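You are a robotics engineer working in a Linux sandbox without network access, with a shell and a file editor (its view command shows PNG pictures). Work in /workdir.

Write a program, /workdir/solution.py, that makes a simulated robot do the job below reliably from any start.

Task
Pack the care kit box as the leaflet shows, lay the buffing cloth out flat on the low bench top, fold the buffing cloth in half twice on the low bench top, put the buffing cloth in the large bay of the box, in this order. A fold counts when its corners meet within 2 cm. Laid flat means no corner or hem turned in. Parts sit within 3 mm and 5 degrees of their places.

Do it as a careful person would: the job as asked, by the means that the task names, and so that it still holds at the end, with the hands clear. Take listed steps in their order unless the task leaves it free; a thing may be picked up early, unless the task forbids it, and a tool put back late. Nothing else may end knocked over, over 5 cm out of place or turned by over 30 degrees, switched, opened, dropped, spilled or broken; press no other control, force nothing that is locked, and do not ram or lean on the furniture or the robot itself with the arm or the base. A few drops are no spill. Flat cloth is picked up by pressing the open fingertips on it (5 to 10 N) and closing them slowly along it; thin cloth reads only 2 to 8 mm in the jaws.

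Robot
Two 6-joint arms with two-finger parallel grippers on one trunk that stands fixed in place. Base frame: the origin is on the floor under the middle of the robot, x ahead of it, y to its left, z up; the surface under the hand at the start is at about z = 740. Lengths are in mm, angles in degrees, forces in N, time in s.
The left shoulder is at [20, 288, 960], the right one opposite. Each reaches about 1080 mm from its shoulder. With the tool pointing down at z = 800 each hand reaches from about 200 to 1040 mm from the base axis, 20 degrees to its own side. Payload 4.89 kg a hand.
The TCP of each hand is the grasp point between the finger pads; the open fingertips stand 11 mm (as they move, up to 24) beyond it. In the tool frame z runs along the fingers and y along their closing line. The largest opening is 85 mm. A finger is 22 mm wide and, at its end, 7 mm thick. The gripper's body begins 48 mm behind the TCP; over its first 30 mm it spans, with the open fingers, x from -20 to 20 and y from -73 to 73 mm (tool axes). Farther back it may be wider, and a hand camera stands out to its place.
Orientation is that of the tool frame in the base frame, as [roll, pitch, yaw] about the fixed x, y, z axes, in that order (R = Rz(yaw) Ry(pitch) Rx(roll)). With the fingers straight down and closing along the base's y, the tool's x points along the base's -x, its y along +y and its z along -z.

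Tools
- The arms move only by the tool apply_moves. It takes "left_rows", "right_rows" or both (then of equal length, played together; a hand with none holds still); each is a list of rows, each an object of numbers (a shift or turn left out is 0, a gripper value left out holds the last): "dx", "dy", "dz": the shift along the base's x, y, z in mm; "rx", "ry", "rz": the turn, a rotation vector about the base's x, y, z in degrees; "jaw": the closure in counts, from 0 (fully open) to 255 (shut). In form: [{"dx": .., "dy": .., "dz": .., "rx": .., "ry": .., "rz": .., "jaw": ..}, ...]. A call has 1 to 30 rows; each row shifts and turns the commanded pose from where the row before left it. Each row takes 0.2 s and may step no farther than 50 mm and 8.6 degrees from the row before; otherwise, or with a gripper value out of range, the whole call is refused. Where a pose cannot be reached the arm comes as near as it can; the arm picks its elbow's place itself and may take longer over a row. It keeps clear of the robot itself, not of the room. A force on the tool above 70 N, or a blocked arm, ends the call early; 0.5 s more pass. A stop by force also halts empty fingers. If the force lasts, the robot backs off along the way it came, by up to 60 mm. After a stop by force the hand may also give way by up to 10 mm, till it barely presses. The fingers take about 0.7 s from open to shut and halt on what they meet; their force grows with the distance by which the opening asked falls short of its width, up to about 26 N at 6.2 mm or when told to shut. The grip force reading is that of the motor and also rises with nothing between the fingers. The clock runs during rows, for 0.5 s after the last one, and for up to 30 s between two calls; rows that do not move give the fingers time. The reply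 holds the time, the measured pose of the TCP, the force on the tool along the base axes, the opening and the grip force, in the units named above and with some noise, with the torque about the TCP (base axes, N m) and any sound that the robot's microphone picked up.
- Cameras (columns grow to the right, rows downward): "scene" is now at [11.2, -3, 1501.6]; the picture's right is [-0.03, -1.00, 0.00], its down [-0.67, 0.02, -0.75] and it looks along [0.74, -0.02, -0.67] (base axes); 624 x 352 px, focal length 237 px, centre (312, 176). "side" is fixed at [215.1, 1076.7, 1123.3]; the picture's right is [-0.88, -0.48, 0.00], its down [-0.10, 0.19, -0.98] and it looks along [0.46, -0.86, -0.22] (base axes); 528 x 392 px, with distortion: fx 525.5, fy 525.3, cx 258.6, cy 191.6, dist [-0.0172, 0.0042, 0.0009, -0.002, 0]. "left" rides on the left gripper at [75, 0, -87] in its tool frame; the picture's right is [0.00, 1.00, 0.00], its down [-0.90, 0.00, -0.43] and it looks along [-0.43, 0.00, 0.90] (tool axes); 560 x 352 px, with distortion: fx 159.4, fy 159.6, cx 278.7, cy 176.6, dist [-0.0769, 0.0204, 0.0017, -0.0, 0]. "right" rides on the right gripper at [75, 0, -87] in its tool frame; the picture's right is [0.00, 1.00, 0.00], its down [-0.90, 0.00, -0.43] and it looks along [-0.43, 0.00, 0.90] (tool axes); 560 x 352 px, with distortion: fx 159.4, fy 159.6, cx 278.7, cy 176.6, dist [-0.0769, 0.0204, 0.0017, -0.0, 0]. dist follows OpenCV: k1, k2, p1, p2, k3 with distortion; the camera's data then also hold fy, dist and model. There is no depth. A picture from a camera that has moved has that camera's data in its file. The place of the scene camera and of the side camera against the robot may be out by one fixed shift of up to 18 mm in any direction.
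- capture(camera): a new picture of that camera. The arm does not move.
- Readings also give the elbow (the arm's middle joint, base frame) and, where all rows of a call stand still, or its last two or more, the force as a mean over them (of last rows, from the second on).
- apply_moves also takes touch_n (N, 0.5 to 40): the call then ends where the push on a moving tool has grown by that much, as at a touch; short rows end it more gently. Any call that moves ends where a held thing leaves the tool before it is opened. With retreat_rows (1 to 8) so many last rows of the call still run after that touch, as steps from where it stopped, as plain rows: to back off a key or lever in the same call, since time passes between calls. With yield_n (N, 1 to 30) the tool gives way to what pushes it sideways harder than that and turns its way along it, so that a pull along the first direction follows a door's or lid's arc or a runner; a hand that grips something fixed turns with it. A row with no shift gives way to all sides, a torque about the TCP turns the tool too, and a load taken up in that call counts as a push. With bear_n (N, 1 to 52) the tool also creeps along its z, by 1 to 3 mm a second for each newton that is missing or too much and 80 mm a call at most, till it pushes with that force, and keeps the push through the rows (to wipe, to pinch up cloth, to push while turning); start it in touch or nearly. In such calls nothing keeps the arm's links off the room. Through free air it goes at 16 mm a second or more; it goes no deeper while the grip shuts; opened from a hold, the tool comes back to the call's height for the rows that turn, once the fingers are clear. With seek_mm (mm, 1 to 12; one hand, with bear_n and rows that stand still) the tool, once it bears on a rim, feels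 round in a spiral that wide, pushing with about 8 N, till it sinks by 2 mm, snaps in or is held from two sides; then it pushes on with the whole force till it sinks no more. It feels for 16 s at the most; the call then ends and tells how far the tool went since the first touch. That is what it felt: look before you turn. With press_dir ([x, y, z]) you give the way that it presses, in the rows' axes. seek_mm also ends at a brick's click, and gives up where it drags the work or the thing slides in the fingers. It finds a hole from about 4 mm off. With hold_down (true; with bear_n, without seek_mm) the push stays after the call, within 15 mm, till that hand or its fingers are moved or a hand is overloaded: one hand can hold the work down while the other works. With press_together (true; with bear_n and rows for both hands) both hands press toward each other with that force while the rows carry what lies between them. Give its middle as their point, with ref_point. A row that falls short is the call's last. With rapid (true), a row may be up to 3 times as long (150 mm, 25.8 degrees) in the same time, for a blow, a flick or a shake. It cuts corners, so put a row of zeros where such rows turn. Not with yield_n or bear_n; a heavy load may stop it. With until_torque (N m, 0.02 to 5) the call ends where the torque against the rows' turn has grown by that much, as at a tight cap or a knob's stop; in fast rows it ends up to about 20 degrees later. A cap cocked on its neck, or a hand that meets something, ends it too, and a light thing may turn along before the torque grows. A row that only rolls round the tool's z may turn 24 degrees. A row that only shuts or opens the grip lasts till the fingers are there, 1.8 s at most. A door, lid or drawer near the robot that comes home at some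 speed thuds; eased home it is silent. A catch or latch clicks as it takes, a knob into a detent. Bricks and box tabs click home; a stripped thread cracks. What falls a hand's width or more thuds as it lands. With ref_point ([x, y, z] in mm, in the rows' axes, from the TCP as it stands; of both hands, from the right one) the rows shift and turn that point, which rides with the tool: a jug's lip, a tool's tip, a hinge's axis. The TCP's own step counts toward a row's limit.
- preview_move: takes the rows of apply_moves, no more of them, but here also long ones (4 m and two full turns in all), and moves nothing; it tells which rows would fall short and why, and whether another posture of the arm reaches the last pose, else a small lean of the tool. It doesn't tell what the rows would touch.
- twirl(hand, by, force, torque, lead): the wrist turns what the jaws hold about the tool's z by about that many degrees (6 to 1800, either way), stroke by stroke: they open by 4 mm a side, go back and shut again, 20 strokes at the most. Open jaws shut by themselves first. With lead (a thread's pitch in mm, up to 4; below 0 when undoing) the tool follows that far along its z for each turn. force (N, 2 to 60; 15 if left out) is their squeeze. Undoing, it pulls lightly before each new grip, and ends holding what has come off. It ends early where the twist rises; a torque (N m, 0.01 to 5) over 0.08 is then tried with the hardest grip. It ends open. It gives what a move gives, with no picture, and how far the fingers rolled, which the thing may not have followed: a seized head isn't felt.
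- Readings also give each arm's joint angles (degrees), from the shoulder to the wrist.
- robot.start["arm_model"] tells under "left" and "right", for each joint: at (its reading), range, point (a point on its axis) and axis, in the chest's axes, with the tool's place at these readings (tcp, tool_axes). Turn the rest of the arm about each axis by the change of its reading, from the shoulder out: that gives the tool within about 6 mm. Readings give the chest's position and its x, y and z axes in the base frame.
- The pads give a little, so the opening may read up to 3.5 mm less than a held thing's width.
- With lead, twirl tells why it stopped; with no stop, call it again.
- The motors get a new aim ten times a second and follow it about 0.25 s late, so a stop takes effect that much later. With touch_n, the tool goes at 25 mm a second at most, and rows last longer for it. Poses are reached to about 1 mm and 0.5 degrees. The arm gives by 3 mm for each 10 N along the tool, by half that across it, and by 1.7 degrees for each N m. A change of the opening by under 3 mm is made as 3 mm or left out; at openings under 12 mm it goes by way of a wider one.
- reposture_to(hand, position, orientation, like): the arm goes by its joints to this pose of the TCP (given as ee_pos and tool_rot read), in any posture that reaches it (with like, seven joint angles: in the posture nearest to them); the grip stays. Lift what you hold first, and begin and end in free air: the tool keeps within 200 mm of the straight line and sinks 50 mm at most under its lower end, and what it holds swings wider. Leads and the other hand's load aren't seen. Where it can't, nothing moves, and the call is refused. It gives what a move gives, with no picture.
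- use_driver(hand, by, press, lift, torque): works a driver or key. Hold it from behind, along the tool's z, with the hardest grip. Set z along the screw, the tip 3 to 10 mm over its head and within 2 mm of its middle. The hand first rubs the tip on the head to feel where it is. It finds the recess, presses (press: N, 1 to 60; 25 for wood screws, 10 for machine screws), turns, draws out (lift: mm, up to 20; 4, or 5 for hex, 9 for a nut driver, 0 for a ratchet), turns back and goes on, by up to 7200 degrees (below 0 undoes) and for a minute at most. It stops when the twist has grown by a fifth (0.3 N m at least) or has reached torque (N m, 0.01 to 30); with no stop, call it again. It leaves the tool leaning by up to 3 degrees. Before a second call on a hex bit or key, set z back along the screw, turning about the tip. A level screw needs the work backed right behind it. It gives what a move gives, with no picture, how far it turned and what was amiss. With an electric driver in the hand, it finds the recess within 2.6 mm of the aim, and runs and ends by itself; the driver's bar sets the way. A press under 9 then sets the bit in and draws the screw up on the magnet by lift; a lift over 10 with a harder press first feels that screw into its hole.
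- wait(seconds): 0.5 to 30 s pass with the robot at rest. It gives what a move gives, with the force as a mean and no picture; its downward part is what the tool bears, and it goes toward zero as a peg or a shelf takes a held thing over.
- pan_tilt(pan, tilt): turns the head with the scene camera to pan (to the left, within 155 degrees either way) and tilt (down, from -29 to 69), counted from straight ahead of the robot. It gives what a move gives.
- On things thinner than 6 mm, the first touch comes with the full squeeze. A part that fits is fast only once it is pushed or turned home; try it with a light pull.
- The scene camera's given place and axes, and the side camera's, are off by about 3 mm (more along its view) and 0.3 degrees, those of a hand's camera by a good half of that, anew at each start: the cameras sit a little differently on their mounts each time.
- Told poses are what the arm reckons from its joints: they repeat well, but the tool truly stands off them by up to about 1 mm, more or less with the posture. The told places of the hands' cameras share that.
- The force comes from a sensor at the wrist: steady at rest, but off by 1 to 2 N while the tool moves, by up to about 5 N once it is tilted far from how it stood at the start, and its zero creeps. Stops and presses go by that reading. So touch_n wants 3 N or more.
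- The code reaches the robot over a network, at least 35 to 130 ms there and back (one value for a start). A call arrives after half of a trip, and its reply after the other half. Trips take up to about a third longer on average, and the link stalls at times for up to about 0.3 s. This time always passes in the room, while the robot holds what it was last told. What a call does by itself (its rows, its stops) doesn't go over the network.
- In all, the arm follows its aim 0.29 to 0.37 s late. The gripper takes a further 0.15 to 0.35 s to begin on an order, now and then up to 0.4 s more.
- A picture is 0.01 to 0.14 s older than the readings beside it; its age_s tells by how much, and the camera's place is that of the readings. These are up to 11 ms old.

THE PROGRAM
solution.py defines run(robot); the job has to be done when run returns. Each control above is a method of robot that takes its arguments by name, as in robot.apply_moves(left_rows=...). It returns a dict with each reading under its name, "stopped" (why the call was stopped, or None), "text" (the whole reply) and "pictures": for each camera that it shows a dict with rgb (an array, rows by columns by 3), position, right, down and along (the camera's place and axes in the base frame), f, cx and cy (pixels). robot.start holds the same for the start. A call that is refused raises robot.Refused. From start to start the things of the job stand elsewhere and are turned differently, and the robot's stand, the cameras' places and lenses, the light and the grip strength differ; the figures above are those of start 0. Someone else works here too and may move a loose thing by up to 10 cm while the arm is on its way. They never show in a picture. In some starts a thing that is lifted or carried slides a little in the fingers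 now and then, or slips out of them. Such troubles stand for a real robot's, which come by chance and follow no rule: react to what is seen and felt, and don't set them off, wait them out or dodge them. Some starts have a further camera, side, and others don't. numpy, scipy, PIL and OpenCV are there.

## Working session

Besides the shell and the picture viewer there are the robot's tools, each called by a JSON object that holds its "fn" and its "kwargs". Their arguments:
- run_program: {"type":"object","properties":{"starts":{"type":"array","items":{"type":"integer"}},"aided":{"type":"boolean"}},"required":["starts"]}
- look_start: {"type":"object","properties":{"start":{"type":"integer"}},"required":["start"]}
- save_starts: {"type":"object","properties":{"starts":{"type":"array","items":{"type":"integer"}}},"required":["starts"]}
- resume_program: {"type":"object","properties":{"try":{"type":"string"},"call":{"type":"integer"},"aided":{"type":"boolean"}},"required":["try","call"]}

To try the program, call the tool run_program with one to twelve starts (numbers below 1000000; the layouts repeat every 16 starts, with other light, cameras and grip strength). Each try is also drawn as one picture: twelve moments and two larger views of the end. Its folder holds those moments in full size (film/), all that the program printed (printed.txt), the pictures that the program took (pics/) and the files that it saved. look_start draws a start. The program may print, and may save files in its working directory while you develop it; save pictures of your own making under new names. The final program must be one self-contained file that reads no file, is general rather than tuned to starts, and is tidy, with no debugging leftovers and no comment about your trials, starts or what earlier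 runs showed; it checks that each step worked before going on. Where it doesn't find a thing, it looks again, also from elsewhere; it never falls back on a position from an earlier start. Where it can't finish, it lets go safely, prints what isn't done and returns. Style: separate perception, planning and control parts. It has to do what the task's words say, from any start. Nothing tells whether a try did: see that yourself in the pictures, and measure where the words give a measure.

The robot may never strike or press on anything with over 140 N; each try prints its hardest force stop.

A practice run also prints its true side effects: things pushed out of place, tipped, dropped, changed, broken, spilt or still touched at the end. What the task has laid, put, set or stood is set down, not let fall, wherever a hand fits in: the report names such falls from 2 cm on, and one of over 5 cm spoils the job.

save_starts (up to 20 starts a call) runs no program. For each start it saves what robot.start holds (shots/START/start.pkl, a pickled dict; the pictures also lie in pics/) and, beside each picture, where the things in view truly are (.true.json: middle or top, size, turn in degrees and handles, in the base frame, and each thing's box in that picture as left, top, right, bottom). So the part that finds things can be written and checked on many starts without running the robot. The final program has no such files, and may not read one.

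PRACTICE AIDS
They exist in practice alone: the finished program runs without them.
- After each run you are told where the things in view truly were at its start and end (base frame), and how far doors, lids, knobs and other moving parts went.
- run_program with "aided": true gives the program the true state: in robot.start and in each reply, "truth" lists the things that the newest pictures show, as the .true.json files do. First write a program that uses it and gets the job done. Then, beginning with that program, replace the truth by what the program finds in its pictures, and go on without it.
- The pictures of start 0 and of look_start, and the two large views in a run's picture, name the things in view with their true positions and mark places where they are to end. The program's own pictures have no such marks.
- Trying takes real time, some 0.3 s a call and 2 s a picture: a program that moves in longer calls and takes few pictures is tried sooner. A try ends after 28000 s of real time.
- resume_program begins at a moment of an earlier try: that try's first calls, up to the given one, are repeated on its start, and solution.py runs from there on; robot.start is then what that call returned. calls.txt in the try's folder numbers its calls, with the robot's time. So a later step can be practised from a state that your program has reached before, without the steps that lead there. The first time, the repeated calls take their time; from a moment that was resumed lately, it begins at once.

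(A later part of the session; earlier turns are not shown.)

```bash
cd /workdir/dev; cat p30_kin.py p32_plan.py p40_ctl.py
```

```text
class Kinematics:
    """One arm's joints, from the model that the robot gives at the start."""
    ACTIVE = [0, 1, 3, 4, 5, 6]
    MARGIN = vec(5, 5, 14, 5, 5, 4)

    def __init__(self, start, hand):
        model = start["arm_model"][hand]
        chest = Pose(vec(*start["chest position"]), np.array(start["chest axes"], float).T)
        pick = lambda key: np.array(model[key], float)[self.ACTIVE]
        self.rest, self.range = pick("at"), pick("range")
        self.points = chest.to_world(pick("point"))
        self.axes = np.array([chest.R @ unit(a) for a in pick("axis")])
        axes = Rotation.from_matrix(np.array(model["tool_axes"], float).T).as_matrix()
        self.tool = chest @ Pose(vec(*model["tcp"]), axes)
        self.base = self.points[0]

    def forward(self, joints):
        """The tool's pose, and a point on and the direction of each joint's axis."""
        link, points, axes = Pose(np.zeros(3), np.eye(3)), [], []
        for point, axis, angle in zip(self.points, self.axes, joints - self.rest):
            points.append(link.to_world(point))
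            axes.append(link.R @ axis)
            R = turn(axis * angle)
            link = link @ Pose(point - R @ point, R)
        return link @ self.tool, np.array(points), np.array(axes)

    def solve(self, pose):
        """Joint angles for a tool pose, in the arm's usual posture, or None if it is out of reach."""
        joints = self.rest.copy()
        joints[0] += self.axes[0, 2] * wrap(bearing(pose.p - self.base) - bearing(self.tool.p - self.base))
        for _ in range(40):
            now, points, axes = self.forward(joints)
            swing = np.cross(now.R[:, 2], pose.R[:, 2])
            swing = unit(swing) * math.radians(angle_between(now.R[:, 2], pose.R[:, 2]))
            error = np.r_[pose.p - now.p, 300 * swing]
            if norm(error) < 0.3:
                roll = turn_of(pose.R @ now.R.T) @ axes[5]
                joints[5] = wrap(joints[5] + roll)
                inside = (joints >= self.range[:, 0] + self.MARGIN) & (joints <= self.range[:, 1] - self.MARGIN)
                return joints if inside.all() and 15 < joints[4] < 165 else None
            across = axes[:5] - np.outer(axes[:5] @ now.R[:, 2], now.R[:, 2])
            jacobian = np.hstack([np.cross(axes[:5], now.p - points[:5]), 300 * across]).T
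            step = np.degrees(np.linalg.solve(jacobian.T @ jacobian + 25 * np.eye(5), jacobian.T @ error))
            joints[:5] += step * min(1.0, 20 / max(np.abs(step).max(), 1e-9))
            joints[2] = max(joints[2], 3.0)
        return None

    def reaches(self, *poses):
        return all(self.solve(pose) is not None for pose in poses)



# ======================================================================================
# Planning: where to look from, how to hold a part and where to set it down
# ======================================================================================
CLEAR_Z = 900.0         # a TCP this high passes over everything on the bench
APPROACH = 30.0         # the last stretch to and from a part runs along the fingers


def viewpoint(arm, now, eye, target, yaws=range(-180, 180, 30)):
    """A reachable tool pose that puts the hand's camera near eye, with target in the clear part of its picture."""
    outward, options = unit(at_height(eye - arm.base, 0)), []
    for drawn_in, lean, yaw in itertools.product((0, 25, 50, 90, 140), (0, 10, 20, 30), yaws):
        R, place = tool_down(eye, yaw, lean * outward).R, eye - drawn_in * outward
        p = place - R @ CAMERA
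        p[2] = max(p[2], CLEAR_Z - 10 + 55 * abs(R[2, 1]))
        x, y, z = (target - p) @ R - CAMERA
        ahead, aside = math.degrees(math.atan2(-x, z)), math.degrees(math.atan2(y, z))
        cost = drawn_in / 15 + lean / 10 + ((ahead - 3) / 14) ** 2 + (aside / 45) ** 2
        options.append((cost + norm(turn_of(R @ now.R.T)) / 70 + abs(yaw) / 200, Pose(p, R)))
    for _, pose in sorted(options, key=lambda option: option[0]):
        if arm.reaches(pose):
            return pose
    raise Failed("a place can't be looked at")


@dataclass(eq=False)
class Hold:
    """A way to hold a part."""
    tool: Pose          # in the part's frame
    width: float
    cost: float


def hold_at(point, pointing, closing, width, cost, inset=6.0):
    """The hold that has a point of the part between the pads, inset short of the fingertips."""
    R = frame_from(vec(*pointing), closing)
    return Hold(Pose(vec(*point) - (fingertip(width) - inset) * R[:, 2], R), width, cost)


def slanted(degrees):
    return math.sin(math.radians(degrees)), 0, -math.cos(math.radians(degrees))


GRIP_LEVELS = {BOTTLE: (46, 54), TIN: (32,), APPLICATOR: (43,), CORK: (39, 45)}     # above the foot, from above
UPEND_LEVELS = {BOTTLE: (46, 36), TIN: (22,), APPLICATOR: (44,), CORK: (30, 38, 24)}


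def round_holds(part, slants, levels):
    """Holds across a round part, the fingers slanting from its axis."""
    holds = []
    for (number, slant), (rank, level) in itertools.product(enumerate(slants), enumerate(levels)):
        z = level - part.height / 2
        radius = float(part.radius_at(z))
        insets = (6.0,) if abs(slant) < 45 else (radius - 3, radius - 7, radius - 9)
        holds += [hold_at((0, 0, z), slanted(slant), Y, 2 * radius, 0.3 * (number + rank + i), inset) for i, inset in enumerate(insets)]
    return holds


def top_holds(part, exact):
    """Holds on a standing part that leave its foot free; exact keeps to those that are good for fitting it in."""
    if part in WELLS:
        return round_holds(part, (0, 12, -12, 24, -24) if exact else (0, 12, -12, 24, -24, 36, -36), GRIP_LEVELS[part])
    offsets = (0, 14, -14) if exact else (0, 14, -14, 36, -36) + ((80, -80) if part is DIVIDER else ())
    slants = (0,) if exact else (0, 12, -12, 24, -24)
    depths = (18, 12, 8) if part is DIVIDER else (14, 9)
    return [hold_at((offset, 0, part.half[2] - depth + 6), slanted(slant), side * Y, part.size[1], abs(offset) / 30 + 0.4 * rank)
            for offset in offsets for slant in slants for rank, depth in enumerate(depths) for side in (1, -1)]


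def flat_holds(part):
    """Holds near one end of a slab that lies on its side, across its height."""
    return [hold_at((offset, part.half[1] * up - up * depth, 0), (0, -up, 0), side * Z, part.height, abs(abs(offset) - 62) / 30 + 0.5 * rank, 0)
            for offset in (62, -62, 80, -80, 40, -40) for rank, depth in enumerate((7.5, 6, 4.5)) for up in (1, -1) for side in (1, -1)]


def alike(part, pose):
    """The poses in which a part, turned about its z, fills the same room."""
    step = 10 if part in WELLS else 180 if part is DIVIDER else 360
    return [pose @ level_pose((0, 0, 0), spin) for spin in range(0, 360, step)]


def way_in(tool, height):
    """From over a place down to the tool pose there."""
    near = tool.backed(APPROACH)
    return [Pose(at_height(near.p, max(height, near.p[2])), tool.R), near, tool]


class Surroundings:
    """What a hand has to keep off near one place."""

    def __init__(self, scene, middle, part):
        self.ground, self.things = scene.obstacles(middle, without=part)

    def room(self, tool, opening, more=()):
        """The least gap between the gripper and a thing, or -1 if it comes too near the ground."""
        gaps = []
        for points in (self.ground, np.concatenate([self.things, *more])):
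            local = tool.to_local(points)
            local = local[(local[:, 2] < 36) & (np.abs(local[:, 1]) < 85) & (local[:, 0] > -55) & (local[:, 0] < 110)]
            gaps.append(gripper_distance(local, opening).min(initial=12.0))
        return float(gaps[1]) if gaps[0] > 0.8 else -1.0

    def is_open(self, tool, opening, own):
        """Whether the open gripper gets to a tool pose past everything, the part's own surface included."""
        near = tool.backed(APPROACH)
        poses = [tool.backed(d) for d in (0, 10, 20, 30)] + [near.raised(h) for h in (20, 40, 70)]
        return all(self.room(pose, opening, [own]) > 1.5 for pose in poses)


def awkwardness(tool):
    return angle_between(tool.R[:, 2], -Z) / 25 + abs(bearing(-tool.R[:, 0])) / 180


@dataclass
class Pick:
    hold: Hold
    tool: Pose
    opening: float
    goal: Pose = None       # where the part is to go


def picks(arm, scene, part, holds):
    """The reachable and free ways to take a part in one of these holds, the best first."""
    pose = scene.places[part]
    near, own = Surroundings(scene, pose.p, part), pose.to_world(part.skin)
    stances = alike(part, pose) if part in WELLS else [pose]
    options = [(hold.cost + awkwardness(tool), hold, tool) for hold in holds for tool in (s @ hold.tool for s in stances) if tool.R[2, 2] < -0.4]
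    queue = [(cost, number, hold, tool, None) for number, (cost, hold, tool) in enumerate(options)]
    heapq.heapify(queue)
    while queue:
        cost, number, hold, tool, opening = heapq.heappop(queue)
        if opening is None:
            if near.room(tool, hold.width) > 1.5 and arm.reaches(*way_in(tool, CLEAR_Z)):
                for spare in (20, 13, 8):
                    gap = min(near.room(tool, hold.width + spare), spare / 2)
                    if gap > 1.5:
                        heapq.heappush(queue, (cost + 12 / min(gap, 9), number + spare / 100, hold, tool, hold.width + spare))
        elif near.is_open(tool, opening, own):
            yield Pick(hold, tool, opening)


def placing(arm, scene, part, hold, goals, lifted=0.0):
    """The best of the goals (or a pose alike) to which the hand can bring a part in this hold, or None."""
    for goal in goals:
        near = Surroundings(scene, goal.p, part)
        stances = [s for s in alike(part, goal) if (s @ hold.tool).R[2, 2] < -0.3]
        for stance in sorted(stances, key=lambda s: placing_cost(s @ hold.tool, lifted)):
            tool = (stance @ hold.tool).raised(lifted)
            if near.room(tool, hold.width + 10) > 1.0 and arm.reaches(tool.raised(100), *way_in(tool, CLEAR_Z)):
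                return stance
    return None


def placing_cost(tool, into_rack):
    """Over the rack the fingers close across it, so that the camera looks along its wells."""
    return awkwardness(tool) + (3 * abs(tool.R[1, 1]) if into_rack else 0)


def free_spots(scene, part, rotations):
    """Poses with these rotations in which a part has room around it on the bare bench, the handiest first."""
    handy = vec(scene.front + 70, -110, BENCH_Z)
    ground, things = scene.obstacles(handy, without=part, reach=450)
    taken = spatial.cKDTree(np.concatenate([ground[ground[:, 2] > BENCH_Z + 1], things])[:, :2])
    options = []
    for R in rotations:
        outline = part.skin[::25] @ R.T
        for spot in bench_grid(((scene.front + 30, -520), (scene.front + 290, 60)), 20).reshape(-1, 3):
            gap = min(taken.query((spot + outline)[:, :2])[0].min(), spot[0] + outline[:, 0].min() - scene.front + 15)
            if gap > 25:
                options.append((norm(spot - handy) + 4 * max(60 - gap, 0), Pose(spot - lowest_z(part, np.zeros(3), R) * Z, R)))
    return [pose for _, pose in sorted(options, key=lambda option: option[0])[:8]]


def standing_spots(scene, part):
    return free_spots(scene, part, [np.eye(3)] if part in WELLS else [turn(yaw * Z) for yaw in (90, 45, 135, 0)])


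def plan_move(arm, scene, part, may_fit):
    """The next thing to do with a part, as ("fit" | "set" | "hand over", Pick): fit it in if it stands level,
    else stand it up in a free spot, else lay it there in a way from which it can be stood up."""
    tilt, plans = tilt_of(scene.places[part]), []
    if may_fit and tilt < 3.5:
        plans.append(("fit", top_holds(part, True), lambda: [scene.seat(part)], 8.0))
    if tilt < 50:
        plans.append(("set", top_holds(part, False), lambda: standing_spots(scene, part), 0.0))
    elif part in WELLS:
        lying = [turn(yaw * Z) @ turn(90 * Y) for yaw in (0, 180)]
        plans.append(("set", round_holds(part, (-60, -68), UPEND_LEVELS[part]), lambda: standing_spots(scene, part), 0.0))
        plans.append(("set", round_holds(part, (90, -90, 75, -75, 105, -105, 120, 60), UPEND_LEVELS[part]), lambda: free_spots(scene, part, lying), 0.0))
    else:
        plans.append(("hand over", flat_holds(part), None, 0.0))
    for kind, holds, find_goals, lifted in plans:
        goals, tried = find_goals and find_goals(), {}
        for pick in picks(arm, scene, part, holds):
            if kind == "hand over":
                return kind, pick
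            if pick.hold not in tried:
                tried[pick.hold] = placing(arm, scene, part, pick.hold, goals, lifted)
            pick.goal = tried[pick.hold]
            if pick.goal is not None:
                return kind, pick
    raise Failed(f"there is no way to take hold of the {part.name}")


def plan_handover(scene, part, hold):
    """The part's pose in the air between the hands, and the left hand's hold on it. The hands meet in a V."""
    right = tool_down((scene.front + 130, -110, 845), 0, 45 * Y)
    pose = right @ hold.tool.inverse()
    top = 1 if pose.R[1, 2] > 0 else -1
    offset = -math.copysign(min(120 - abs(hold.tool.p[0]), 60), hold.tool.p[0])
    closing = pose.R.T @ tool_down(pose.p, 0, -45 * Y).R[:, 1]
    return pose, hold_at((offset, 0, top * (part.half[2] - 10)), (0, 0, -top), closing, part.size[1], 0)


def box_goal(scene, y):
    """The box near the front edge, its small bay toward the robot."""
    return level_pose((scene.front + 160, y, BENCH_Z + BOX.half[2]), 90)


def is_at_work(scene, y, leeway=1.0):
    box = scene.places[BOX]
    return norm(box.p - box_goal(scene, y).p) < 15 * leeway and abs(wrap(bearing(box.R[:, 0]) - 90)) < 4 * leeway


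def plan_box_drag(arm, scene, goal):
    """Tool poses that take the box by a wall and slide it to the goal, turning it where the bench is free."""
    box = scene.places[BOX]
    yaw, swing = bearing(box.R[:, 0]), wrap(bearing(goal.R[:, 0]) - bearing(box.R[:, 0]))
    path = [box]
    if abs(swing) > 12:
        spot = vec(scene.front + 170, 270, box.p[2])
        path += [level_pose(spot, yaw + share * swing) for share in np.linspace(0, 1, 2 + int(abs(swing) / 25))]
    path.append(goal)
    wall, depth = (BOX.half[:2] + vec(*BOX.bay) / 2) / 2, BOX.half[2] + 4
    grips = [((side * wall[0], 0, depth), yaw) for side in (1, -1) for yaw in (90, -90)]
    grips += [((0, side * wall[1], depth), yaw) for side in ((-1,) if scene.packed else (-1, 1)) for yaw in (0, 180)]
    options = []
    for point, yaw in grips:
        tools = [pose @ tool_down(point, yaw) for pose in path]
        joints = [arm.solve(tool) for tool in [tools[0].raised(70), *tools, tools[-1].raised(70)]]
        if all(j is not None for j in joints) and np.abs(np.diff([j[5] for j in joints])).max() < 90:
            pull = unit(path[1].p - box.p) @ unit(at_height(tools[0].p - box.p, 0))
            options.append((max(abs(j[5]) for j in joints) / 180 - pull, tools))
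    if not options:
        raise Failed("the box can't be reached")
    return min(options, key=lambda option: option[0])[1]


# ======================================================================================
# Control: moving the arms
# ======================================================================================
ROW_KEYS = ("dx", "dy", "dz", "rx", "ry", "rz")


def jaw_counts(opening):
    return int(round(np.clip((85 - opening) * 2.95, 0, 255))) if opening > 0 else 255


class Body:
    """The robot's two arms."""
    ROW_MM, ROW_DEG, ROWS_PER_CALL = 45.0, 8.0, 29

    def __init__(self, robot):
        self.robot = robot
        self.reading = robot.start
        self.arms = {hand: Kinematics(robot.start, hand) for hand in HANDS}
        self.aims = {hand: self.pose(hand) for hand in HANDS}       # the commanded poses, which the rows add to

    def pose(self, hand):
        angles = self.reading[hand + "_tool_rot"]
        return Pose(vec(*self.reading[hand + "_ee_pos"]), Rotation.from_euler("xyz", angles, degrees=True).as_matrix())

    def joints(self, hand):
        return np.array(self.reading[hand + "_joint angles"], float)[Kinematics.ACTIVE]

    def force(self, hand):
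        return vec(*self.reading.get(hand + "_mean force", self.reading[hand + "_ft_force"]))

    def opening(self, hand):
        return self.reading[hand + "_opening"]

    def squeeze(self, hand):
        return self.reading[hand + "_finger_force"]

    def holds(self, hand):
        return self.squeeze(hand) > 3 and self.opening(hand) > 0.7

    def send(self, rows, **options):
        """Plays rows ({hand: list}); returns why they stopped early, or None."""
        self.reading = self.robot.apply_moves(**{hand + "_rows": r for hand, r in rows.items()}, **options)
        for hand in rows:
            aim, now = self.aims[hand], self.pose(hand)
            for row in rows[hand]:
                change = vec(*(row.get(key, 0) for key in ROW_KEYS))
                aim = Pose(aim.p + change[:3], turn(change[3:]) @ aim.R)
            on_track = norm(now.p - aim.p) < 1.3 and norm(turn_of(now.R @ aim.R.T)) < 0.6
            self.aims[hand] = aim if on_track and not self.reading["stopped"] else now
        return self.reading["stopped"]

    def wait(self, seconds=0.5):
        self.reading = self.robot.wait(seconds=seconds)

    def _leg(self, hand, start, first, goal):
        """The poses between two as a function of the share done, turning the way the wrist can; and the turn's size."""
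        arm = self.arms[hand]
        last = arm.solve(goal)
        if first is None or last is None or abs(last[5] - first[5]) < 100:
            return (lambda share: start.toward(goal, share)), norm(turn_of(goal.R @ start.R.T)), last
        before, after = (turn_of(pose.R @ arm.forward(joints)[0].R.T) for pose, joints in ((start, first), (goal, last)))

        def between(share):
            R = turn(before + share * (after - before)) @ arm.forward(first + share * (last - first))[0].R
            return Pose(start.p + share * (goal.p - start.p), R)
        marks = [between(share).R for share in np.linspace(0, 1, 13)]
        return between, 12 * max(norm(turn_of(b @ a.T)) for a, b in zip(marks, marks[1:])), last

    def rows(self, paths, step):
        """Rows that take each hand through its poses ({hand: list}, of equal length), together."""
        rows = {hand: [] for hand in paths}
        now = {hand: self.aims[hand] for hand in paths}
        joints = {hand: self.joints(hand) for hand in paths}
        for goals in zip(*paths.values()):
            legs, count = {}, 1
            for hand, goal in zip(paths, goals):
                legs[hand], angle, joints[hand] = self._leg(hand, now[hand], joints[hand], goal)
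                count = max(count, math.ceil(norm(goal.p - now[hand].p) / step), math.ceil(angle / self.ROW_DEG))
            for hand in paths:
                for share in np.arange(1, count + 1) / count:
                    pose = legs[hand](share)
                    change = np.r_[pose.p - now[hand].p, turn_of(pose.R @ now[hand].R.T)]
                    rows[hand].append(dict(zip(ROW_KEYS, map(float, change))))
                    now[hand] = pose
        return rows

    def follow(self, paths, step=ROW_MM, jaw=None, **options):
        """Moves the hands through their poses; returns why they stopped early, or None."""
        rows = self.rows(paths, step)
        for hand in rows:
            if jaw is not None:
                rows[hand][0]["jaw"] = jaw_counts(jaw)
            rows[hand].append({})
        for first in range(0, len(next(iter(rows.values()))), self.ROWS_PER_CALL):
            stopped = self.send({hand: r[first:first + self.ROWS_PER_CALL] for hand, r in rows.items()}, **options)
            if stopped:
                return stopped
        return None

    def go(self, paths, **options):
        """Like follow, in free air: the hands have to arrive."""
        if self.follow(paths, **options):
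            raise Failed("a hand was stopped on its way")
        for hand, path in paths.items():
            if not self.is_at(hand, path[-1]):
                self.follow({hand: path[-1:]})
            if not self.is_at(hand, path[-1]):
                raise Failed(f"the {hand} hand did not get to its place")

    def move(self, hand, *poses, **options):
        self.go({hand: list(poses)}, **options)

    def is_at(self, hand, goal):
        now = self.pose(hand)
        return norm(now.p - goal.p) < 6 and norm(turn_of(goal.R @ now.R.T)) < 3

    def plumb(self, hand, distance):
        """The pose straight under the commanded one."""
        return self.aims[hand].raised(-distance)

    def touch(self, hand, goal, force=4.0, step=ROW_MM):
        """Moves toward a pose; tells whether the hand met something on the way."""
        return bool(self.follow({hand: [goal]}, step=step, touch_n=force))

    def set_jaw(self, hand, opening):
        self.send({hand: [{"jaw": jaw_counts(opening)}, {}]})
        return self.opening(hand)

    def let_go(self, hand):
        """Lowers whatever the hand holds till it rests, opens the fingers and draws back."""
        now = self.pose(hand)
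        if self.holds(hand):
            self.touch(hand, Pose(at_height(now.p, BENCH_Z), now.R), 4)
        self.set_jaw(hand, min(self.opening(hand) + 12, 85))
        if self.pose(hand).p[2] < CLEAR_Z:
            self.follow({hand: way_in(self.pose(hand), CLEAR_Z)[1::-1]})
```

```bash
cd /workdir/dev; cat p42_eyes.py p44_pack.py p90_run.py x_dbg.py lib.py brief.sh
```

```text
# ======================================================================================
# Control: looking
# ======================================================================================
LOOK_Z = CLEAR_Z - 10 - CAMERA[2]
PARKED = {"left": tool_down((470, 470, 980)), "right": tool_down((470, -540, 980))}


class Eyes:
    """Takes the hands' cameras where they are needed and keeps the scene up to date."""

    def __init__(self, body, scene):
        self.body, self.scene = body, scene
        self.mounts = {hand: None for hand in HANDS}

    def view(self, hand):
        picture = self.body.robot.capture(camera=hand)["pictures"][hand]
        return View(picture, self.mounts[hand], self.body.pose(hand), self.body.opening(hand))

    def travel(self, hand, goal, **options):
        """Takes an empty hand up, over everything and to a pose that is clear of everything."""
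        now = self.body.pose(hand)
        rise = [now.raised(CLEAR_Z - now.p[2])] if now.p[2] < CLEAR_Z - 5 else []
        self.body.move(hand, *rise, goal, **options)

    def park(self, hand):
        if not self.body.is_at(hand, PARKED[hand]):
            self.travel(hand, PARKED[hand])

    def look(self, hand, eye, target, **options):
        self.travel(hand, viewpoint(self.body.arms[hand], self.body.pose(hand), vec(*eye), vec(*target), **options), jaw=85)
        return self.view(hand)

    def calibrate(self, hand):
        """Finds how the hand's camera sits by looking at the empty box with the wrist turned several ways."""
        middle, views = self.scene.places[BOX].p, []
        for shift, yaws in ((-50, (-60, -75, -90)), (0, (0, 15, -15)), (60, (0, 15, -15)), (0, (90, 75, 105))):
            views.append(self.look(hand, at_height(middle + shift * Y, LOOK_Z), middle, yaws=yaws))
        if not self.scene.find_box(views[1:3], around(middle, 130)):
            return False
        self.mounts[hand] = fit_mount(views, on_bench(self.scene.places[BOX]))
        if self.mounts[hand] is None:
            return False
        for view in views:
            view.remount(self.mounts[hand])
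        self.scene.front = find_front_edge(views) or self.scene.front
        return self.scene.front is not None and self.scene.refit_box(views, self.scene.places[BOX]) and self.scene.orient_box(views)

    def find_box(self, hand):
        """Looks for the box at its last place, then all over the hand's side of the bench."""
        if BOX in self.scene.places:
            box = self.scene.places[BOX]
            view = self.look(hand, at_height(box.p, LOOK_Z + 50), box.p)
            if self.scene.refit_box([view], box) or self.scene.find_box([view], around(box.p, 130)):
                return
        views = []
        for x, y in ((780, 130), (740, 0), (740, 300), (860, 130)):
            views.append(self.look(hand, (x, y, 1080), (x + 30, y, BENCH_Z)))
            if len(views) > 1 and self.scene.find_box(views, ((640, -150), (1050, 420))):
                return
        raise Failed("the box wasn't found")

    def survey(self, parts):
        """Finds the job board, the cloth and these parts, looking over more of the bench for those that are missing."""
        front, views, missing = self.scene.front, [], list(parts)
        for part in parts:
            self.scene.places.pop(part, None)
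        for rows, region in (((-130, -380, -620), ((front, -800), (front + 500, -230))), ((80, -250, -500), ((front, -820), (front + 520, 260)))):
            stops = [(front + 110, y, 20) for y in rows] + [(front + 250, y, 90) for y in rows[:0:-1]]
            views += [self.look("right", (x, y, 1030), (x + ahead, y, BENCH_Z)) for x, y, ahead in stops]
            self.scene.find_board(views, ((front + 100, -720), (front + 330, -330)))
            self.scene.cloth = cloth_footprint(views, front)
            missing = [part for part in sorted(missing, key=lambda part: -len(part.skin)) if not self.scene.find_part(part, views, region)]
            if not missing:
                return
        if parts[0] in missing:
            raise Failed(f"the {parts[0].name} wasn't found")

    def inspect(self, part):
        """Looks at a part from two sides; tells whether it is near its last place. Its neighbours are checked too."""
        pose = self.scene.places[part]
        lengthwise = pose.R[:, 2] if part in WELLS else pose.R[:, 0]
        across = unit(np.cross(Z, lengthwise)) if abs(lengthwise[2]) < 0.8 else Y
        spread = 120 if part is TIN and tilt_of(pose) < 50 else 70
        eyes = [at_height(pose.p + side * spread * across, LOOK_Z) for side in (1, -1)]
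        eyes.sort(key=lambda eye: norm(eye - self.body.pose("right").to_world(CAMERA)))
        views = [self.look("right", eye, pose.p) for eye in eyes]
        for other in PARTS:
            if other is not part and other in self.scene.places and other not in self.scene.packed and self.scene.has_gone(other, views):
                self.scene.find_part(other, views, around(self.scene.places[other].p, 130))
        return views if self.scene.find_part(part, views, around(pose.p, 130)) else None

    def locate(self, part):
        """Close views of a part, whose place in the scene is then exact."""
        for _ in range(3):
            if part in self.scene.places:
                last = self.scene.places[part].p
                views = self.inspect(part) if self.body.arms["right"].reaches(tool_down(at_height(last - 150 * X, CLEAR_Z))) else None
                if views and norm(self.scene.places[part].p - last) < 30:
                    return views
                if views:
                    continue
            self.survey([part] + [other for other in PARTS if other is not part and other not in self.scene.packed])
        raise Failed(f"the {part.name} wasn't found")


# ======================================================================================
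# Control: packing the rigid parts
# ======================================================================================
TRIES = ((0, 0), (0, 0.7), (0, -0.7), (0.7, 0), (-0.7, 0), (0, 0), (1.5, 0), (-1.5, 0))     # offsets from a seat as seen
JIGGLE = ((1, 0), (0, 1), (-1, 0), (-1, 0), (0, -1), (0, -1), (1, 0), (1, 0), (0, 1), (-1, 0))


class Packer:
    """The left hand slides the box; the right one fetches the parts and fits them in."""

    def __init__(self, body, eyes, scene):
        self.body, self.eyes, self.scene = body, eyes, scene
        self.work_y = None
        self.held = None        # the pose of the carried part in the frame of the tool that holds it

    def slide_box(self, y):
        """Slides the box to this y near the front edge, its small bay toward the robot."""
        self.work_y, goal = y, box_goal(self.scene, y)
        for _ in range(5):
            self.eyes.find_box("left")
            if is_at_work(self.scene, y):
                return
            tools = plan_box_drag(self.body.arms["left"], self.scene, goal)
            self.eyes.travel("left", way_in(tools[0], CLEAR_Z - 40)[0], jaw=36)
            self.body.move("left", tools[0].raised(25))
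            if not self.body.touch("left", tools[0], 8) and 6 < self.body.set_jaw("left", 0) < 12:
                if not self.body.follow({"left": tools[1:]}, step=22):
                    self.scene.put_box(goal)
            self.body.set_jaw("left", 36)
            self.body.follow({"left": [self.body.pose("left").raised(70)]})
        raise Failed("the box could not be moved to its working place")

    def pack(self, part):
        may_fit, trouble = True, None
        for _ in range(10):
            try:
                views = self.eyes.locate(part)
                kind, pick = plan_move(self.body.arms["right"], self.scene, part, may_fit)
                self.take(part, pick, views)
                may_fit = True
                if kind == "hand over":
                    self.hand_over(part, pick.hold)
                    self.put_aside("left", part)
                    self.eyes.park("left")
                elif kind == "set":
                    self.set_down("right", part, pick.goal)
                elif not self.fit_in(part, pick.goal):
                    raise Failed(f"the {part.name} would not go in")
                elif self.press_home(part):
                    self.scene.places[part] = self.scene.seat(part)
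                    self.scene.packed.append(part)
                    return
                else:
                    may_fit = False
                    self.eyes.find_box("right")
            except Failed as failure:
                trouble = failure
                self.recover(part)
        raise Failed(f"the {part.name} is not in its place ({trouble})")

    def recover(self, part):
        """Empties the hands and makes sure of the box."""
        if self.held is not None and self.body.holds("right"):
            with contextlib.suppress(Failed):
                self.put_aside("right", part)
        for hand in HANDS:
            self.body.let_go(hand)
        self.held = None
        self.eyes.park("left")
        self.eyes.find_box("right")
        if not is_at_work(self.scene, self.work_y, 2.5):
            self.eyes.park("right")
            self.slide_box(self.work_y)
            self.eyes.park("left")

    def take(self, part, pick, views):
        """Grips a part, after a last look from over it."""
        planned = self.scene.places[part]
        above, near, _ = way_in(pick.tool, CLEAR_Z)
        self.eyes.travel("right", above, jaw=pick.opening)
        self.body.move("right", near.raised(min(35, above.p[2] - near.p[2])))
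        view = self.eyes.view("right")
        if any(self.scene.has_gone(p, [view]) for p in PARTS if p in self.scene.places and norm(self.scene.places[p].p - planned.p) < 120):
            raise Failed(f"the {part.name} or a neighbour has moved")
        pose = fit_edges(part, views + [view], planned, (2, 2, 2, 3, 3, 3), self.scene.solids(without=part)).pose
        tool = pose @ planned.inverse() @ pick.tool
        self.body.move("right", tool.backed(APPROACH))
        if self.body.touch("right", tool, 6) and norm(self.body.pose("right").p - tool.p) > 3:
            self.body.follow({"right": [tool.backed(APPROACH)]})
            raise Failed(f"the hand met something at the {part.name}")
        if not -3.6 < self.body.set_jaw("right", 0) - pick.hold.width < 2.5:
            raise Failed(f"the {part.name} is not in the fingers")
        held = self.body.pose("right").inverse() @ pose
        self.held = Pose(held.p + (pick.hold.tool.inverse().p - held.p) * Y, held.R)
        del self.scene.places[part]

    def hanging(self, hand):
        return self.body.pose(hand) @ self.held

    def carry(self, hand, part, goal):
        """Carries the part, low over the things on the bench, till it hangs in this pose."""
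        now, tool = self.body.aims[hand], goal @ self.held.inverse()
        tools = [now.toward(tool, share) for share in (0, 0.5, 1)]
        hang = max(t.p[2] - lowest_z(part, t.to_world(self.held.p), t.R @ self.held.R) for t in tools)
        height = self.scene.skyline(now.p, tool.p) + 15 + max(hang, 30)
        rise, over = (Pose(at_height(pose.p, max(height, pose.p[2])), pose.R) for pose in (now, tool))
        self.body.move(hand, now.raised(min(15, rise.p[2] - now.p[2])), step=15)
        self.body.move(hand, rise, over, tool, step=35)

    def check_hold(self, hand, part, view):
        """Notes how the part sits in the fingers, where it may have slid."""
        if not self.body.holds(hand):
            raise Failed(f"the {part.name} slipped from the fingers")
        tool = self.body.pose(hand)
        steady = fit_edges(part, [view], tool @ self.held, (1.5, 1.5, 0.15, 0.15, 0.15, 0.4), (), tool.R)
        slid = best_fit(part, [view], tool @ self.held, (4, 0.5, 5, 0.3, 6, 0.3), (), tool.R)
        self.held = tool.inverse() @ (slid if slid.count > 1.3 * steady.count + 3 else steady).pose

    def set_down(self, hand, part, goal):
        self.carry(hand, part, goal.raised(25))
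        self.check_hold(hand, part, self.eyes.view(hand))
        tool = goal @ self.held.inverse()
        self.body.move(hand, tool.raised(8))
        self.body.touch(hand, tool.raised(-8), 4)
        self.scene.places[part] = self.hanging(hand)
        self.release(hand)

    def put_aside(self, hand, part):
        hold = Hold(self.held.inverse(), self.body.opening(hand), 0)
        goal = placing(self.body.arms[hand], self.scene, part, hold, standing_spots(self.scene, part))
        if goal is None:
            raise Failed(f"there is no room for the {part.name}")
        self.set_down(hand, part, goal)

    def release(self, hand):
        self.held = None
        self.body.set_jaw(hand, self.body.opening(hand) + 11)
        self.body.move(hand, *way_in(self.body.pose(hand), CLEAR_Z)[1::-1])

    def hand_over(self, part, hold):
        """Passes a slab from the right hand to the left, which then holds it by its upper edge."""
        pose, taking = plan_handover(self.scene, part, hold)
        self.carry("right", part, pose)
        self.check_hold("right", part, self.eyes.view("right"))
        tool = self.hanging("right") @ taking.tool
        self.eyes.travel("left", tool.backed(80), jaw=taking.width + 30)
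        self.body.move("left", tool.backed(30))
        if self.body.touch("left", tool, 8) or not self.body.is_at("left", tool) or abs(self.body.set_jaw("left", 0) - taking.width) > 3.6:
            raise Failed(f"the left hand missed the {part.name}")
        self.body.set_jaw("right", hold.width + 20)
        self.body.move("right", self.body.pose("right").backed(70))
        self.eyes.park("right")
        self.held = taking.tool.inverse()
        if taking.tool.R[2, 2] > 0:
            self.held = self.held @ Pose(np.zeros(3), turn(180 * X))

    def sight(self, part):
        """From one picture: the pose of the part in the hand, and its seat."""
        view = self.eyes.view("right")
        self.check_hold("right", part, view)
        hanging = [(part, self.hanging("right"))]
        box = self.scene.places[BOX]
        if not (self.scene.refit_box([view], box, hanging) or self.scene.find_box([view], around(box.p, 130), hanging)):
            raise Failed("the box is out of sight")
        return self.hanging("right"), self.scene.seat(part)

    def line_up(self, part, stance, height):
        """Brings the part in the hand to a pose (given against its seat), but this much higher, as nearly as the arm can."""
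        for _ in range(4):
            hanging, seat = self.sight(part)
            wanted = (seat @ stance).raised(height)
            miss = np.abs(wanted.p - hanging.p)
            if miss[:2].max() < 0.6 and miss[2] < 1.5 and (part in WELLS or np.abs(turn_of(wanted.R @ hanging.R.T)).max() < 0.35):
                return
            tool = wanted @ self.held.inverse()
            if miss[:2].max() > 8:
                self.body.move("right", self.body.plumb("right", hanging.p[2] - wanted.p[2] - 20), tool.raised(20), step=20)
            self.body.move("right", tool, step=20)

    def fit_in(self, part, goal):
        """Lowers a part into its seat and lets go; tells whether it went in. If not, it is still in the hand."""
        depth = RACK.depth if part in WELLS else BOX.depth
        stance, gripped = self.scene.seat(part).inverse() @ goal, self.held
        self.carry("right", part, goal.raised(depth + 25))
        self.sight(part)
        for along, across in TRIES[:3] if part in WELLS else TRIES:
            if norm(turn_of(self.held.R @ gripped.R.T)) > 5:
                return False
            self.line_up(part, stance.shifted(vec(along, across, 0)), depth + (8 if part in WELLS else 5))
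            hover = self.body.pose("right").p[2]
            if self.lower(part, depth):
                self.scene.places[part] = self.scene.seat(part)
                self.release("right")
                return True
            self.body.move("right", self.body.plumb("right", self.body.pose("right").p[2] - hover), step=10)
        return False

    def lower(self, part, depth):
        """From just over the seat down to where the part is let go; tells whether it went in."""
        above = lambda: self.hanging("right").p[2] - self.scene.seat(part).p[2]
        descend = lambda height, force: self.body.touch("right", self.body.plumb("right", above() - height), force, step=4)
        if descend(depth - 8, 3):
            rim = above()
            self.body.send({"right": [{"dz": -1.2}] + [{"dx": dx, "dy": dy} for dx, dy in JIGGLE] + [{}]})
            if descend(rim - 8, 4) and part in WELLS and above() > rim - 3:
                self.body.send({"right": [{}, {}]}, bear_n=7, seek_mm=3, press_dir=[0, 0, -1])
            if above() > rim - 5 and above() > depth - 6:
                return False
        tips = self.body.pose("right").to_world([(x, 0, fingertip(self.body.opening("right"))) for x in (-11, 11)])[:, 2].min()
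        room = tips - (self.scene.seat(part).p[2] - part.height / 2 + depth) - 2
        lowest = -1.5 if part is DIVIDER else max(above() - room, -1.5)
        if above() > max(lowest, 0) + 1:
            descend(lowest, 6)
        return part in WELLS or above() < max(lowest, 0) + 8

    def press_home(self, part):
        """Presses a part down with the shut fingers; tells whether its top is as low as it should be, and it looks right."""
        seat = self.scene.seat(part)
        top = seat.to_world((RACK_BRIDGE if part is RACK else 0, 0, part.height / 2))
        tool = tool_down(top + fingertip(0) * Z, min((-90, 90), key=lambda yaw: abs(yaw - bearing(-self.body.pose("right").R[:, 0]))))
        self.eyes.travel("right", Pose(at_height(tool.p, CLEAR_Z + 15), tool.R), jaw=0)
        view = self.eyes.view("right")
        self.scene.refit_box([view], self.scene.places[BOX], [(part, seat)])
        if norm(self.scene.seat(part).p - seat.p) > 8 or colour_match(part, [view], self.scene.seat(part), self.scene.solids(without=part)) < 0:
            return False
        tool = tool.shifted(self.scene.seat(part).p - seat.p)
        self.body.move("right", tool.raised(18))
        met = self.body.touch("right", tool.raised(-6), 7, step=4)
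        height = self.body.pose("right").p[2] - tool.p[2]
        self.body.move("right", self.body.plumb("right", self.body.pose("right").p[2] - CLEAR_Z))
        return met and -4.5 < height < 2


# ======================================================================================
# The job
# ======================================================================================
def get_ready(eyes, packer, scene):
    """Brings the box within the right hand's reach, calibrates both hands' cameras on it and finds the parts."""
    eyes.park("right")
    for hand in HANDS:
        for _ in range(3):
            eyes.find_box(hand)
            if eyes.calibrate(hand):
                break
        else:
            raise Failed("the box can't be made out")
        if hand == "left":
            packer.slide_box(90)
            eyes.park("left")
    eyes.survey(PARTS)


def run(robot):
    body, scene = Body(robot), Scene()
    eyes = Eyes(body, scene)
    packer = Packer(body, eyes, scene)
    try:
        get_ready(eyes, packer, scene)
        for part in PARTS:
            packer.pack(part)
    except (Failed, robot.Refused) as failure:
        print("Not done:", failure)
    for hand in HANDS:
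        body.let_go(hand)
# ---- development logging (not in the final program)
import time, pickle, traceback
LOG=open('log.txt','w'); CTX={'truth':{}, 'n':0, 'views':[]}
def log(*a): print(*a,file=LOG,flush=True)
def rr(v,n=1): return '['+' '.join('%.*f'%(n,x) for x in v)+']'
def ps(P): return rr(P.p)+' yaw %.2f tilt %.1f'%(bearing(P.R[:,0]),tilt_of(P))
TN={'divider':'box divider','rack':'well rack','bottle':'board oil bottle','tin':'beeswax tin','applicator':'wax applicator','cork':'sanding cork','box':'care kit box'}
def tr(shape):
    t=CTX['truth'].get(TN.get(shape.name)); return 'TRUE %s y%d t%d'%(rr(t['centre'],0),t['yaw'],t['tilt']) if t else ''
class Spy:
    def __init__(s,r): s.r=r; s.start=r.start; s.Refused=r.Refused
    def __getattr__(s,k):
        f=getattr(s.r,k)
        def g(**o):
            L=f(**o); CTX['n']+=1
            for t in L.get('truth') or []: CTX['truth'][t['name']]=t
            if k=='apply_moves':
                H=[h for h in HANDS if h+'_rows' in o]; oo={a:b for a,b in o.items() if 'rows' not in a}
                log('   .',CTX['n'],L['time_s'],*['%s%s o%.1f/%.0f F%s'%(h[0],rr(L[h+'_ee_pos']),L[h+'_opening'],L[h+'_finger_force'],rr(L.get(h+'_mean force',L[h+'_ft_force']))) +(' T'+rr(L[h+'_ft_torque'],2) if L['stopped'] else '') for h in H],oo or '',(L['stopped'] or '')[:90],*[l[:100] for l in L['text'].split('\n') if 'sound' in l or 'first touch' in l or 'short' in l])
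            return L
        return g
def spy(owner,name,say=None):
    f=getattr(owner,name) if not isinstance(owner,dict) else owner[name]
    def g(*a,**k):
        t0=time.process_time()
        try: r=f(*a,**k)
        except Failed as e: log('!!',name,'FAILED',e); raise
        log(name,say(r,*a,**k) if say else '','(%.1fs)'%(time.process_time()-t0)); return r
    if isinstance(owner,dict): owner[name]=g
    else: setattr(owner,name,g)
from dataclasses import astuple
_view=Eyes.view
def view(self,hand):
    pic=self.body.robot.capture(camera=hand)['pictures'][hand]; v=View(pic,self.mounts[hand],self.body.pose(hand),self.body.opening(hand)); v.n=CTX['n']
    pickle.dump(dict(n=v.n,pic=pic,hand=hand,mount=self.mounts[hand] and astuple(self.mounts[hand]),tool=astuple(self.body.pose(hand)),opening=self.body.opening(hand),truth=dict(CTX['truth']),front=self.scene.front,places={s.name:astuple(p) for s,p in self.scene.places.items()},packed=[p.name for p in self.scene.packed]),open('views.pkl','ab')); log('   view',v.n,hand,rr(v.camera.p,0)); return v
Eyes.view=view
_best=best_fit
def best_fit(shape,views,*a,**k):
    f=_best(shape,views,*a,**k); CTX['fit']='sup %.2f/%d'%(f.support,f.count); return f
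spy(Eyes,'calibrate',lambda r,s,h:'%s %s %s front %s'%(h,r,s.mounts[h] and rr(s.mounts[h].p)+rr(turn_of(s.mounts[h].R),2),s.scene.front))
spy(Scene,'refit_box',lambda r,s,V,*a,**k:'%s %s %s %s'%(r,CTX['fit'],ps(s.places[BOX]) if r else '',tr(BOX)))
spy(Scene,'refit_part',lambda r,s,p,V,g:'%s %s %s %s %s'%(p.name,[v.n for v in V],CTX['fit'],ps(s.places[p])+' col %.2f'%colour_match(p,V,s.places[p],s.solids(p)) if r else 'NO '+ps(g[0]),tr(p)))
spy(globals(),'plan_move',lambda r,a,s,p,m:'%s %s tool %s z%s x%s open %.0f hold %s goal %s'%(p.name,r[0],rr(r[1].tool.p),rr(r[1].tool.R[:,2],2),rr(r[1].tool.R[:,0],2),r[1].opening,rr(r[1].hold.tool.p),r[1].goal and ps(r[1].goal)))
hs=lambda P:rr(P.p,2)+rr(turn_of(P.R@DOWN if abs(P.R[0,0]+1)<1 else P.R@np.diag([1.,-1,-1])),2)
spy(Packer,'take',lambda r,s,*a:hs(s.held)); spy(Packer,'check_hold',lambda r,s,*a:hs(s.held)+' '+CTX['fit'])
spy(Packer,'sight',lambda r,*a:'seat '+ps(r[1])+' rel '+rr(r[1].to_local(r[0].p),2)+' %.2f'%wrap(bearing(r[0].R[:,0])-bearing(r[1].R[:,0]),180)); spy(Packer,'lower',lambda r,s,p,d:'%s %s off %s'%(p.name,r,rr(s.scene.seat(p).to_local(s.hanging('right').p),2)))
spy(Packer,'press_home',lambda r,s,p:'%s %s %s %s'%(p.name,r,ps(s.scene.seat(p)),tr(p))); spy(Packer,'pack',lambda r,s,p:p.name+' DONE t=%.0f'%s.body.reading['time_s']); spy(Packer,'set_down'); spy(Packer,'hand_over'); spy(Packer,'fit_in',lambda r,*a:r); spy(Eyes,'locate'); spy(Packer,'slide_box')
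_run=run
def run(robot):
    try: _run(Spy(robot))
    except Exception: log(traceback.format_exc()); print('CRASH',traceback.format_exc().strip().split('\n')[-1])
import glob,pickle,sys,os,json
sys.path.insert(0,'/workdir/dev')
for f in sorted(glob.glob('/workdir/dev/p[0-9]*.py')): exec(compile(open(f).read(),f,'exec'),globals())
from top import grid
from truth import truth
NAMES={'box divider':DIVIDER,'well rack':RACK,'board oil bottle':BOTTLE,'beeswax tin':TIN,'wax applicator':APPLICATOR,'sanding cork':CORK,'care kit box':BOX,'care kit job board':BOARD}
def rpose(r,h): return Pose(vec(*r[h+'_ee_pos']),Rotation.from_euler('xyz',r[h+'_tool_rot'],degrees=True).as_matrix())
def mkview(e,mount=None):
    h=e.get('cam','right'); return View(e['pic'],mount,rpose(e['reading'],h),e['reading'][h+'_opening'])
def tpose(t):
    c=vec(*t['centre'])
    if 'job board' in t['name']: c[2]=744.5
    return Pose(c,turn(t['yaw']*Z)@turn(-t['tilt']*X))
def survey(s):
    d=pickle.load(open(f'/workdir/runs/008_start{s}/survey.pkl','rb')); return d['D'],d['T']
SV=(1,2,3,4,5,8,10,11)
def crop(v,c,r=40,k=4,draw=()):
    u=np.rint(v.project(c)).astype(int); im=cv2.copyMakeBorder(v.rgb[...,::-1].astype('u1'),2*r,2*r,2*r,2*r,0); u=np.clip(u,-r,v.size+r-1)
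    im=cv2.resize(im[u[1]+r:u[1]+3*r,u[0]+r:u[0]+3*r],None,fx=k,fy=k,interpolation=cv2.INTER_CUBIC)
    for pts,col in draw:
        for q in np.reshape(pts,(-1,2)): cv2.circle(im,tuple(np.rint(((q-u+r+.5)*k-.5)*8).astype(int).tolist()),6,col,-1,cv2.LINE_AA,3)
    return im
def loadviews(run):
    out={}; f=open(f'/workdir/runs/{run}/views.pkl','rb')
    while True:
        try: e=pickle.load(f)
        except EOFError: return out
        v=View(e['pic'],e['mount'] and Pose(*e['mount']),Pose(*e['tool']),e['opening']); v.e=e; v.tool=Pose(*e['tool']); out[e['n']]=v
SHAPES={s.name:s for s in (DIVIDER,RACK,BOTTLE,TIN,APPLICATOR,CORK,BOX,BOARD)}
def scene_of(v):
    sc=Scene(); sc.front=v.e['front']; sc.places={SHAPES[k]:Pose(*p) for k,p in v.e['places'].items()}; sc.packed=[SHAPES[k] for k in v.e['packed']]; return sc
def save(name,ims,cols=None):
    if isinstance(ims,list):
        cols=cols or len(ims); h=max(i.shape[0] for i in ims); w=max(i.shape[1] for i in ims)
        ims=[cv2.copyMakeBorder(i,0,h-i.shape[0],0,w-i.shape[1],0) for i in ims]
        while len(ims)%cols: ims.append(0*ims[0])
        ims=np.vstack([np.hstack(ims[i:i+cols]) for i in range(0,len(ims),cols)])
    cv2.imwrite('/tmp/'+name+'.png',ims)
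bgr=lambda v: np.ascontiguousarray(v.rgb[...,::-1].astype('u1'))
#!/bin/bash
# brief.sh run : short digest of a packing log
grep -E '^(lower|plan_move|!!|press_home|pack|calibrate|fit_in|hand_over|set_down|Traceback)|left the tool' runs/$1/log.txt | sed -E 's/ \([0-9.]+s\)$//; s/ hold .*//' | cut -c1-${2:-130}
```

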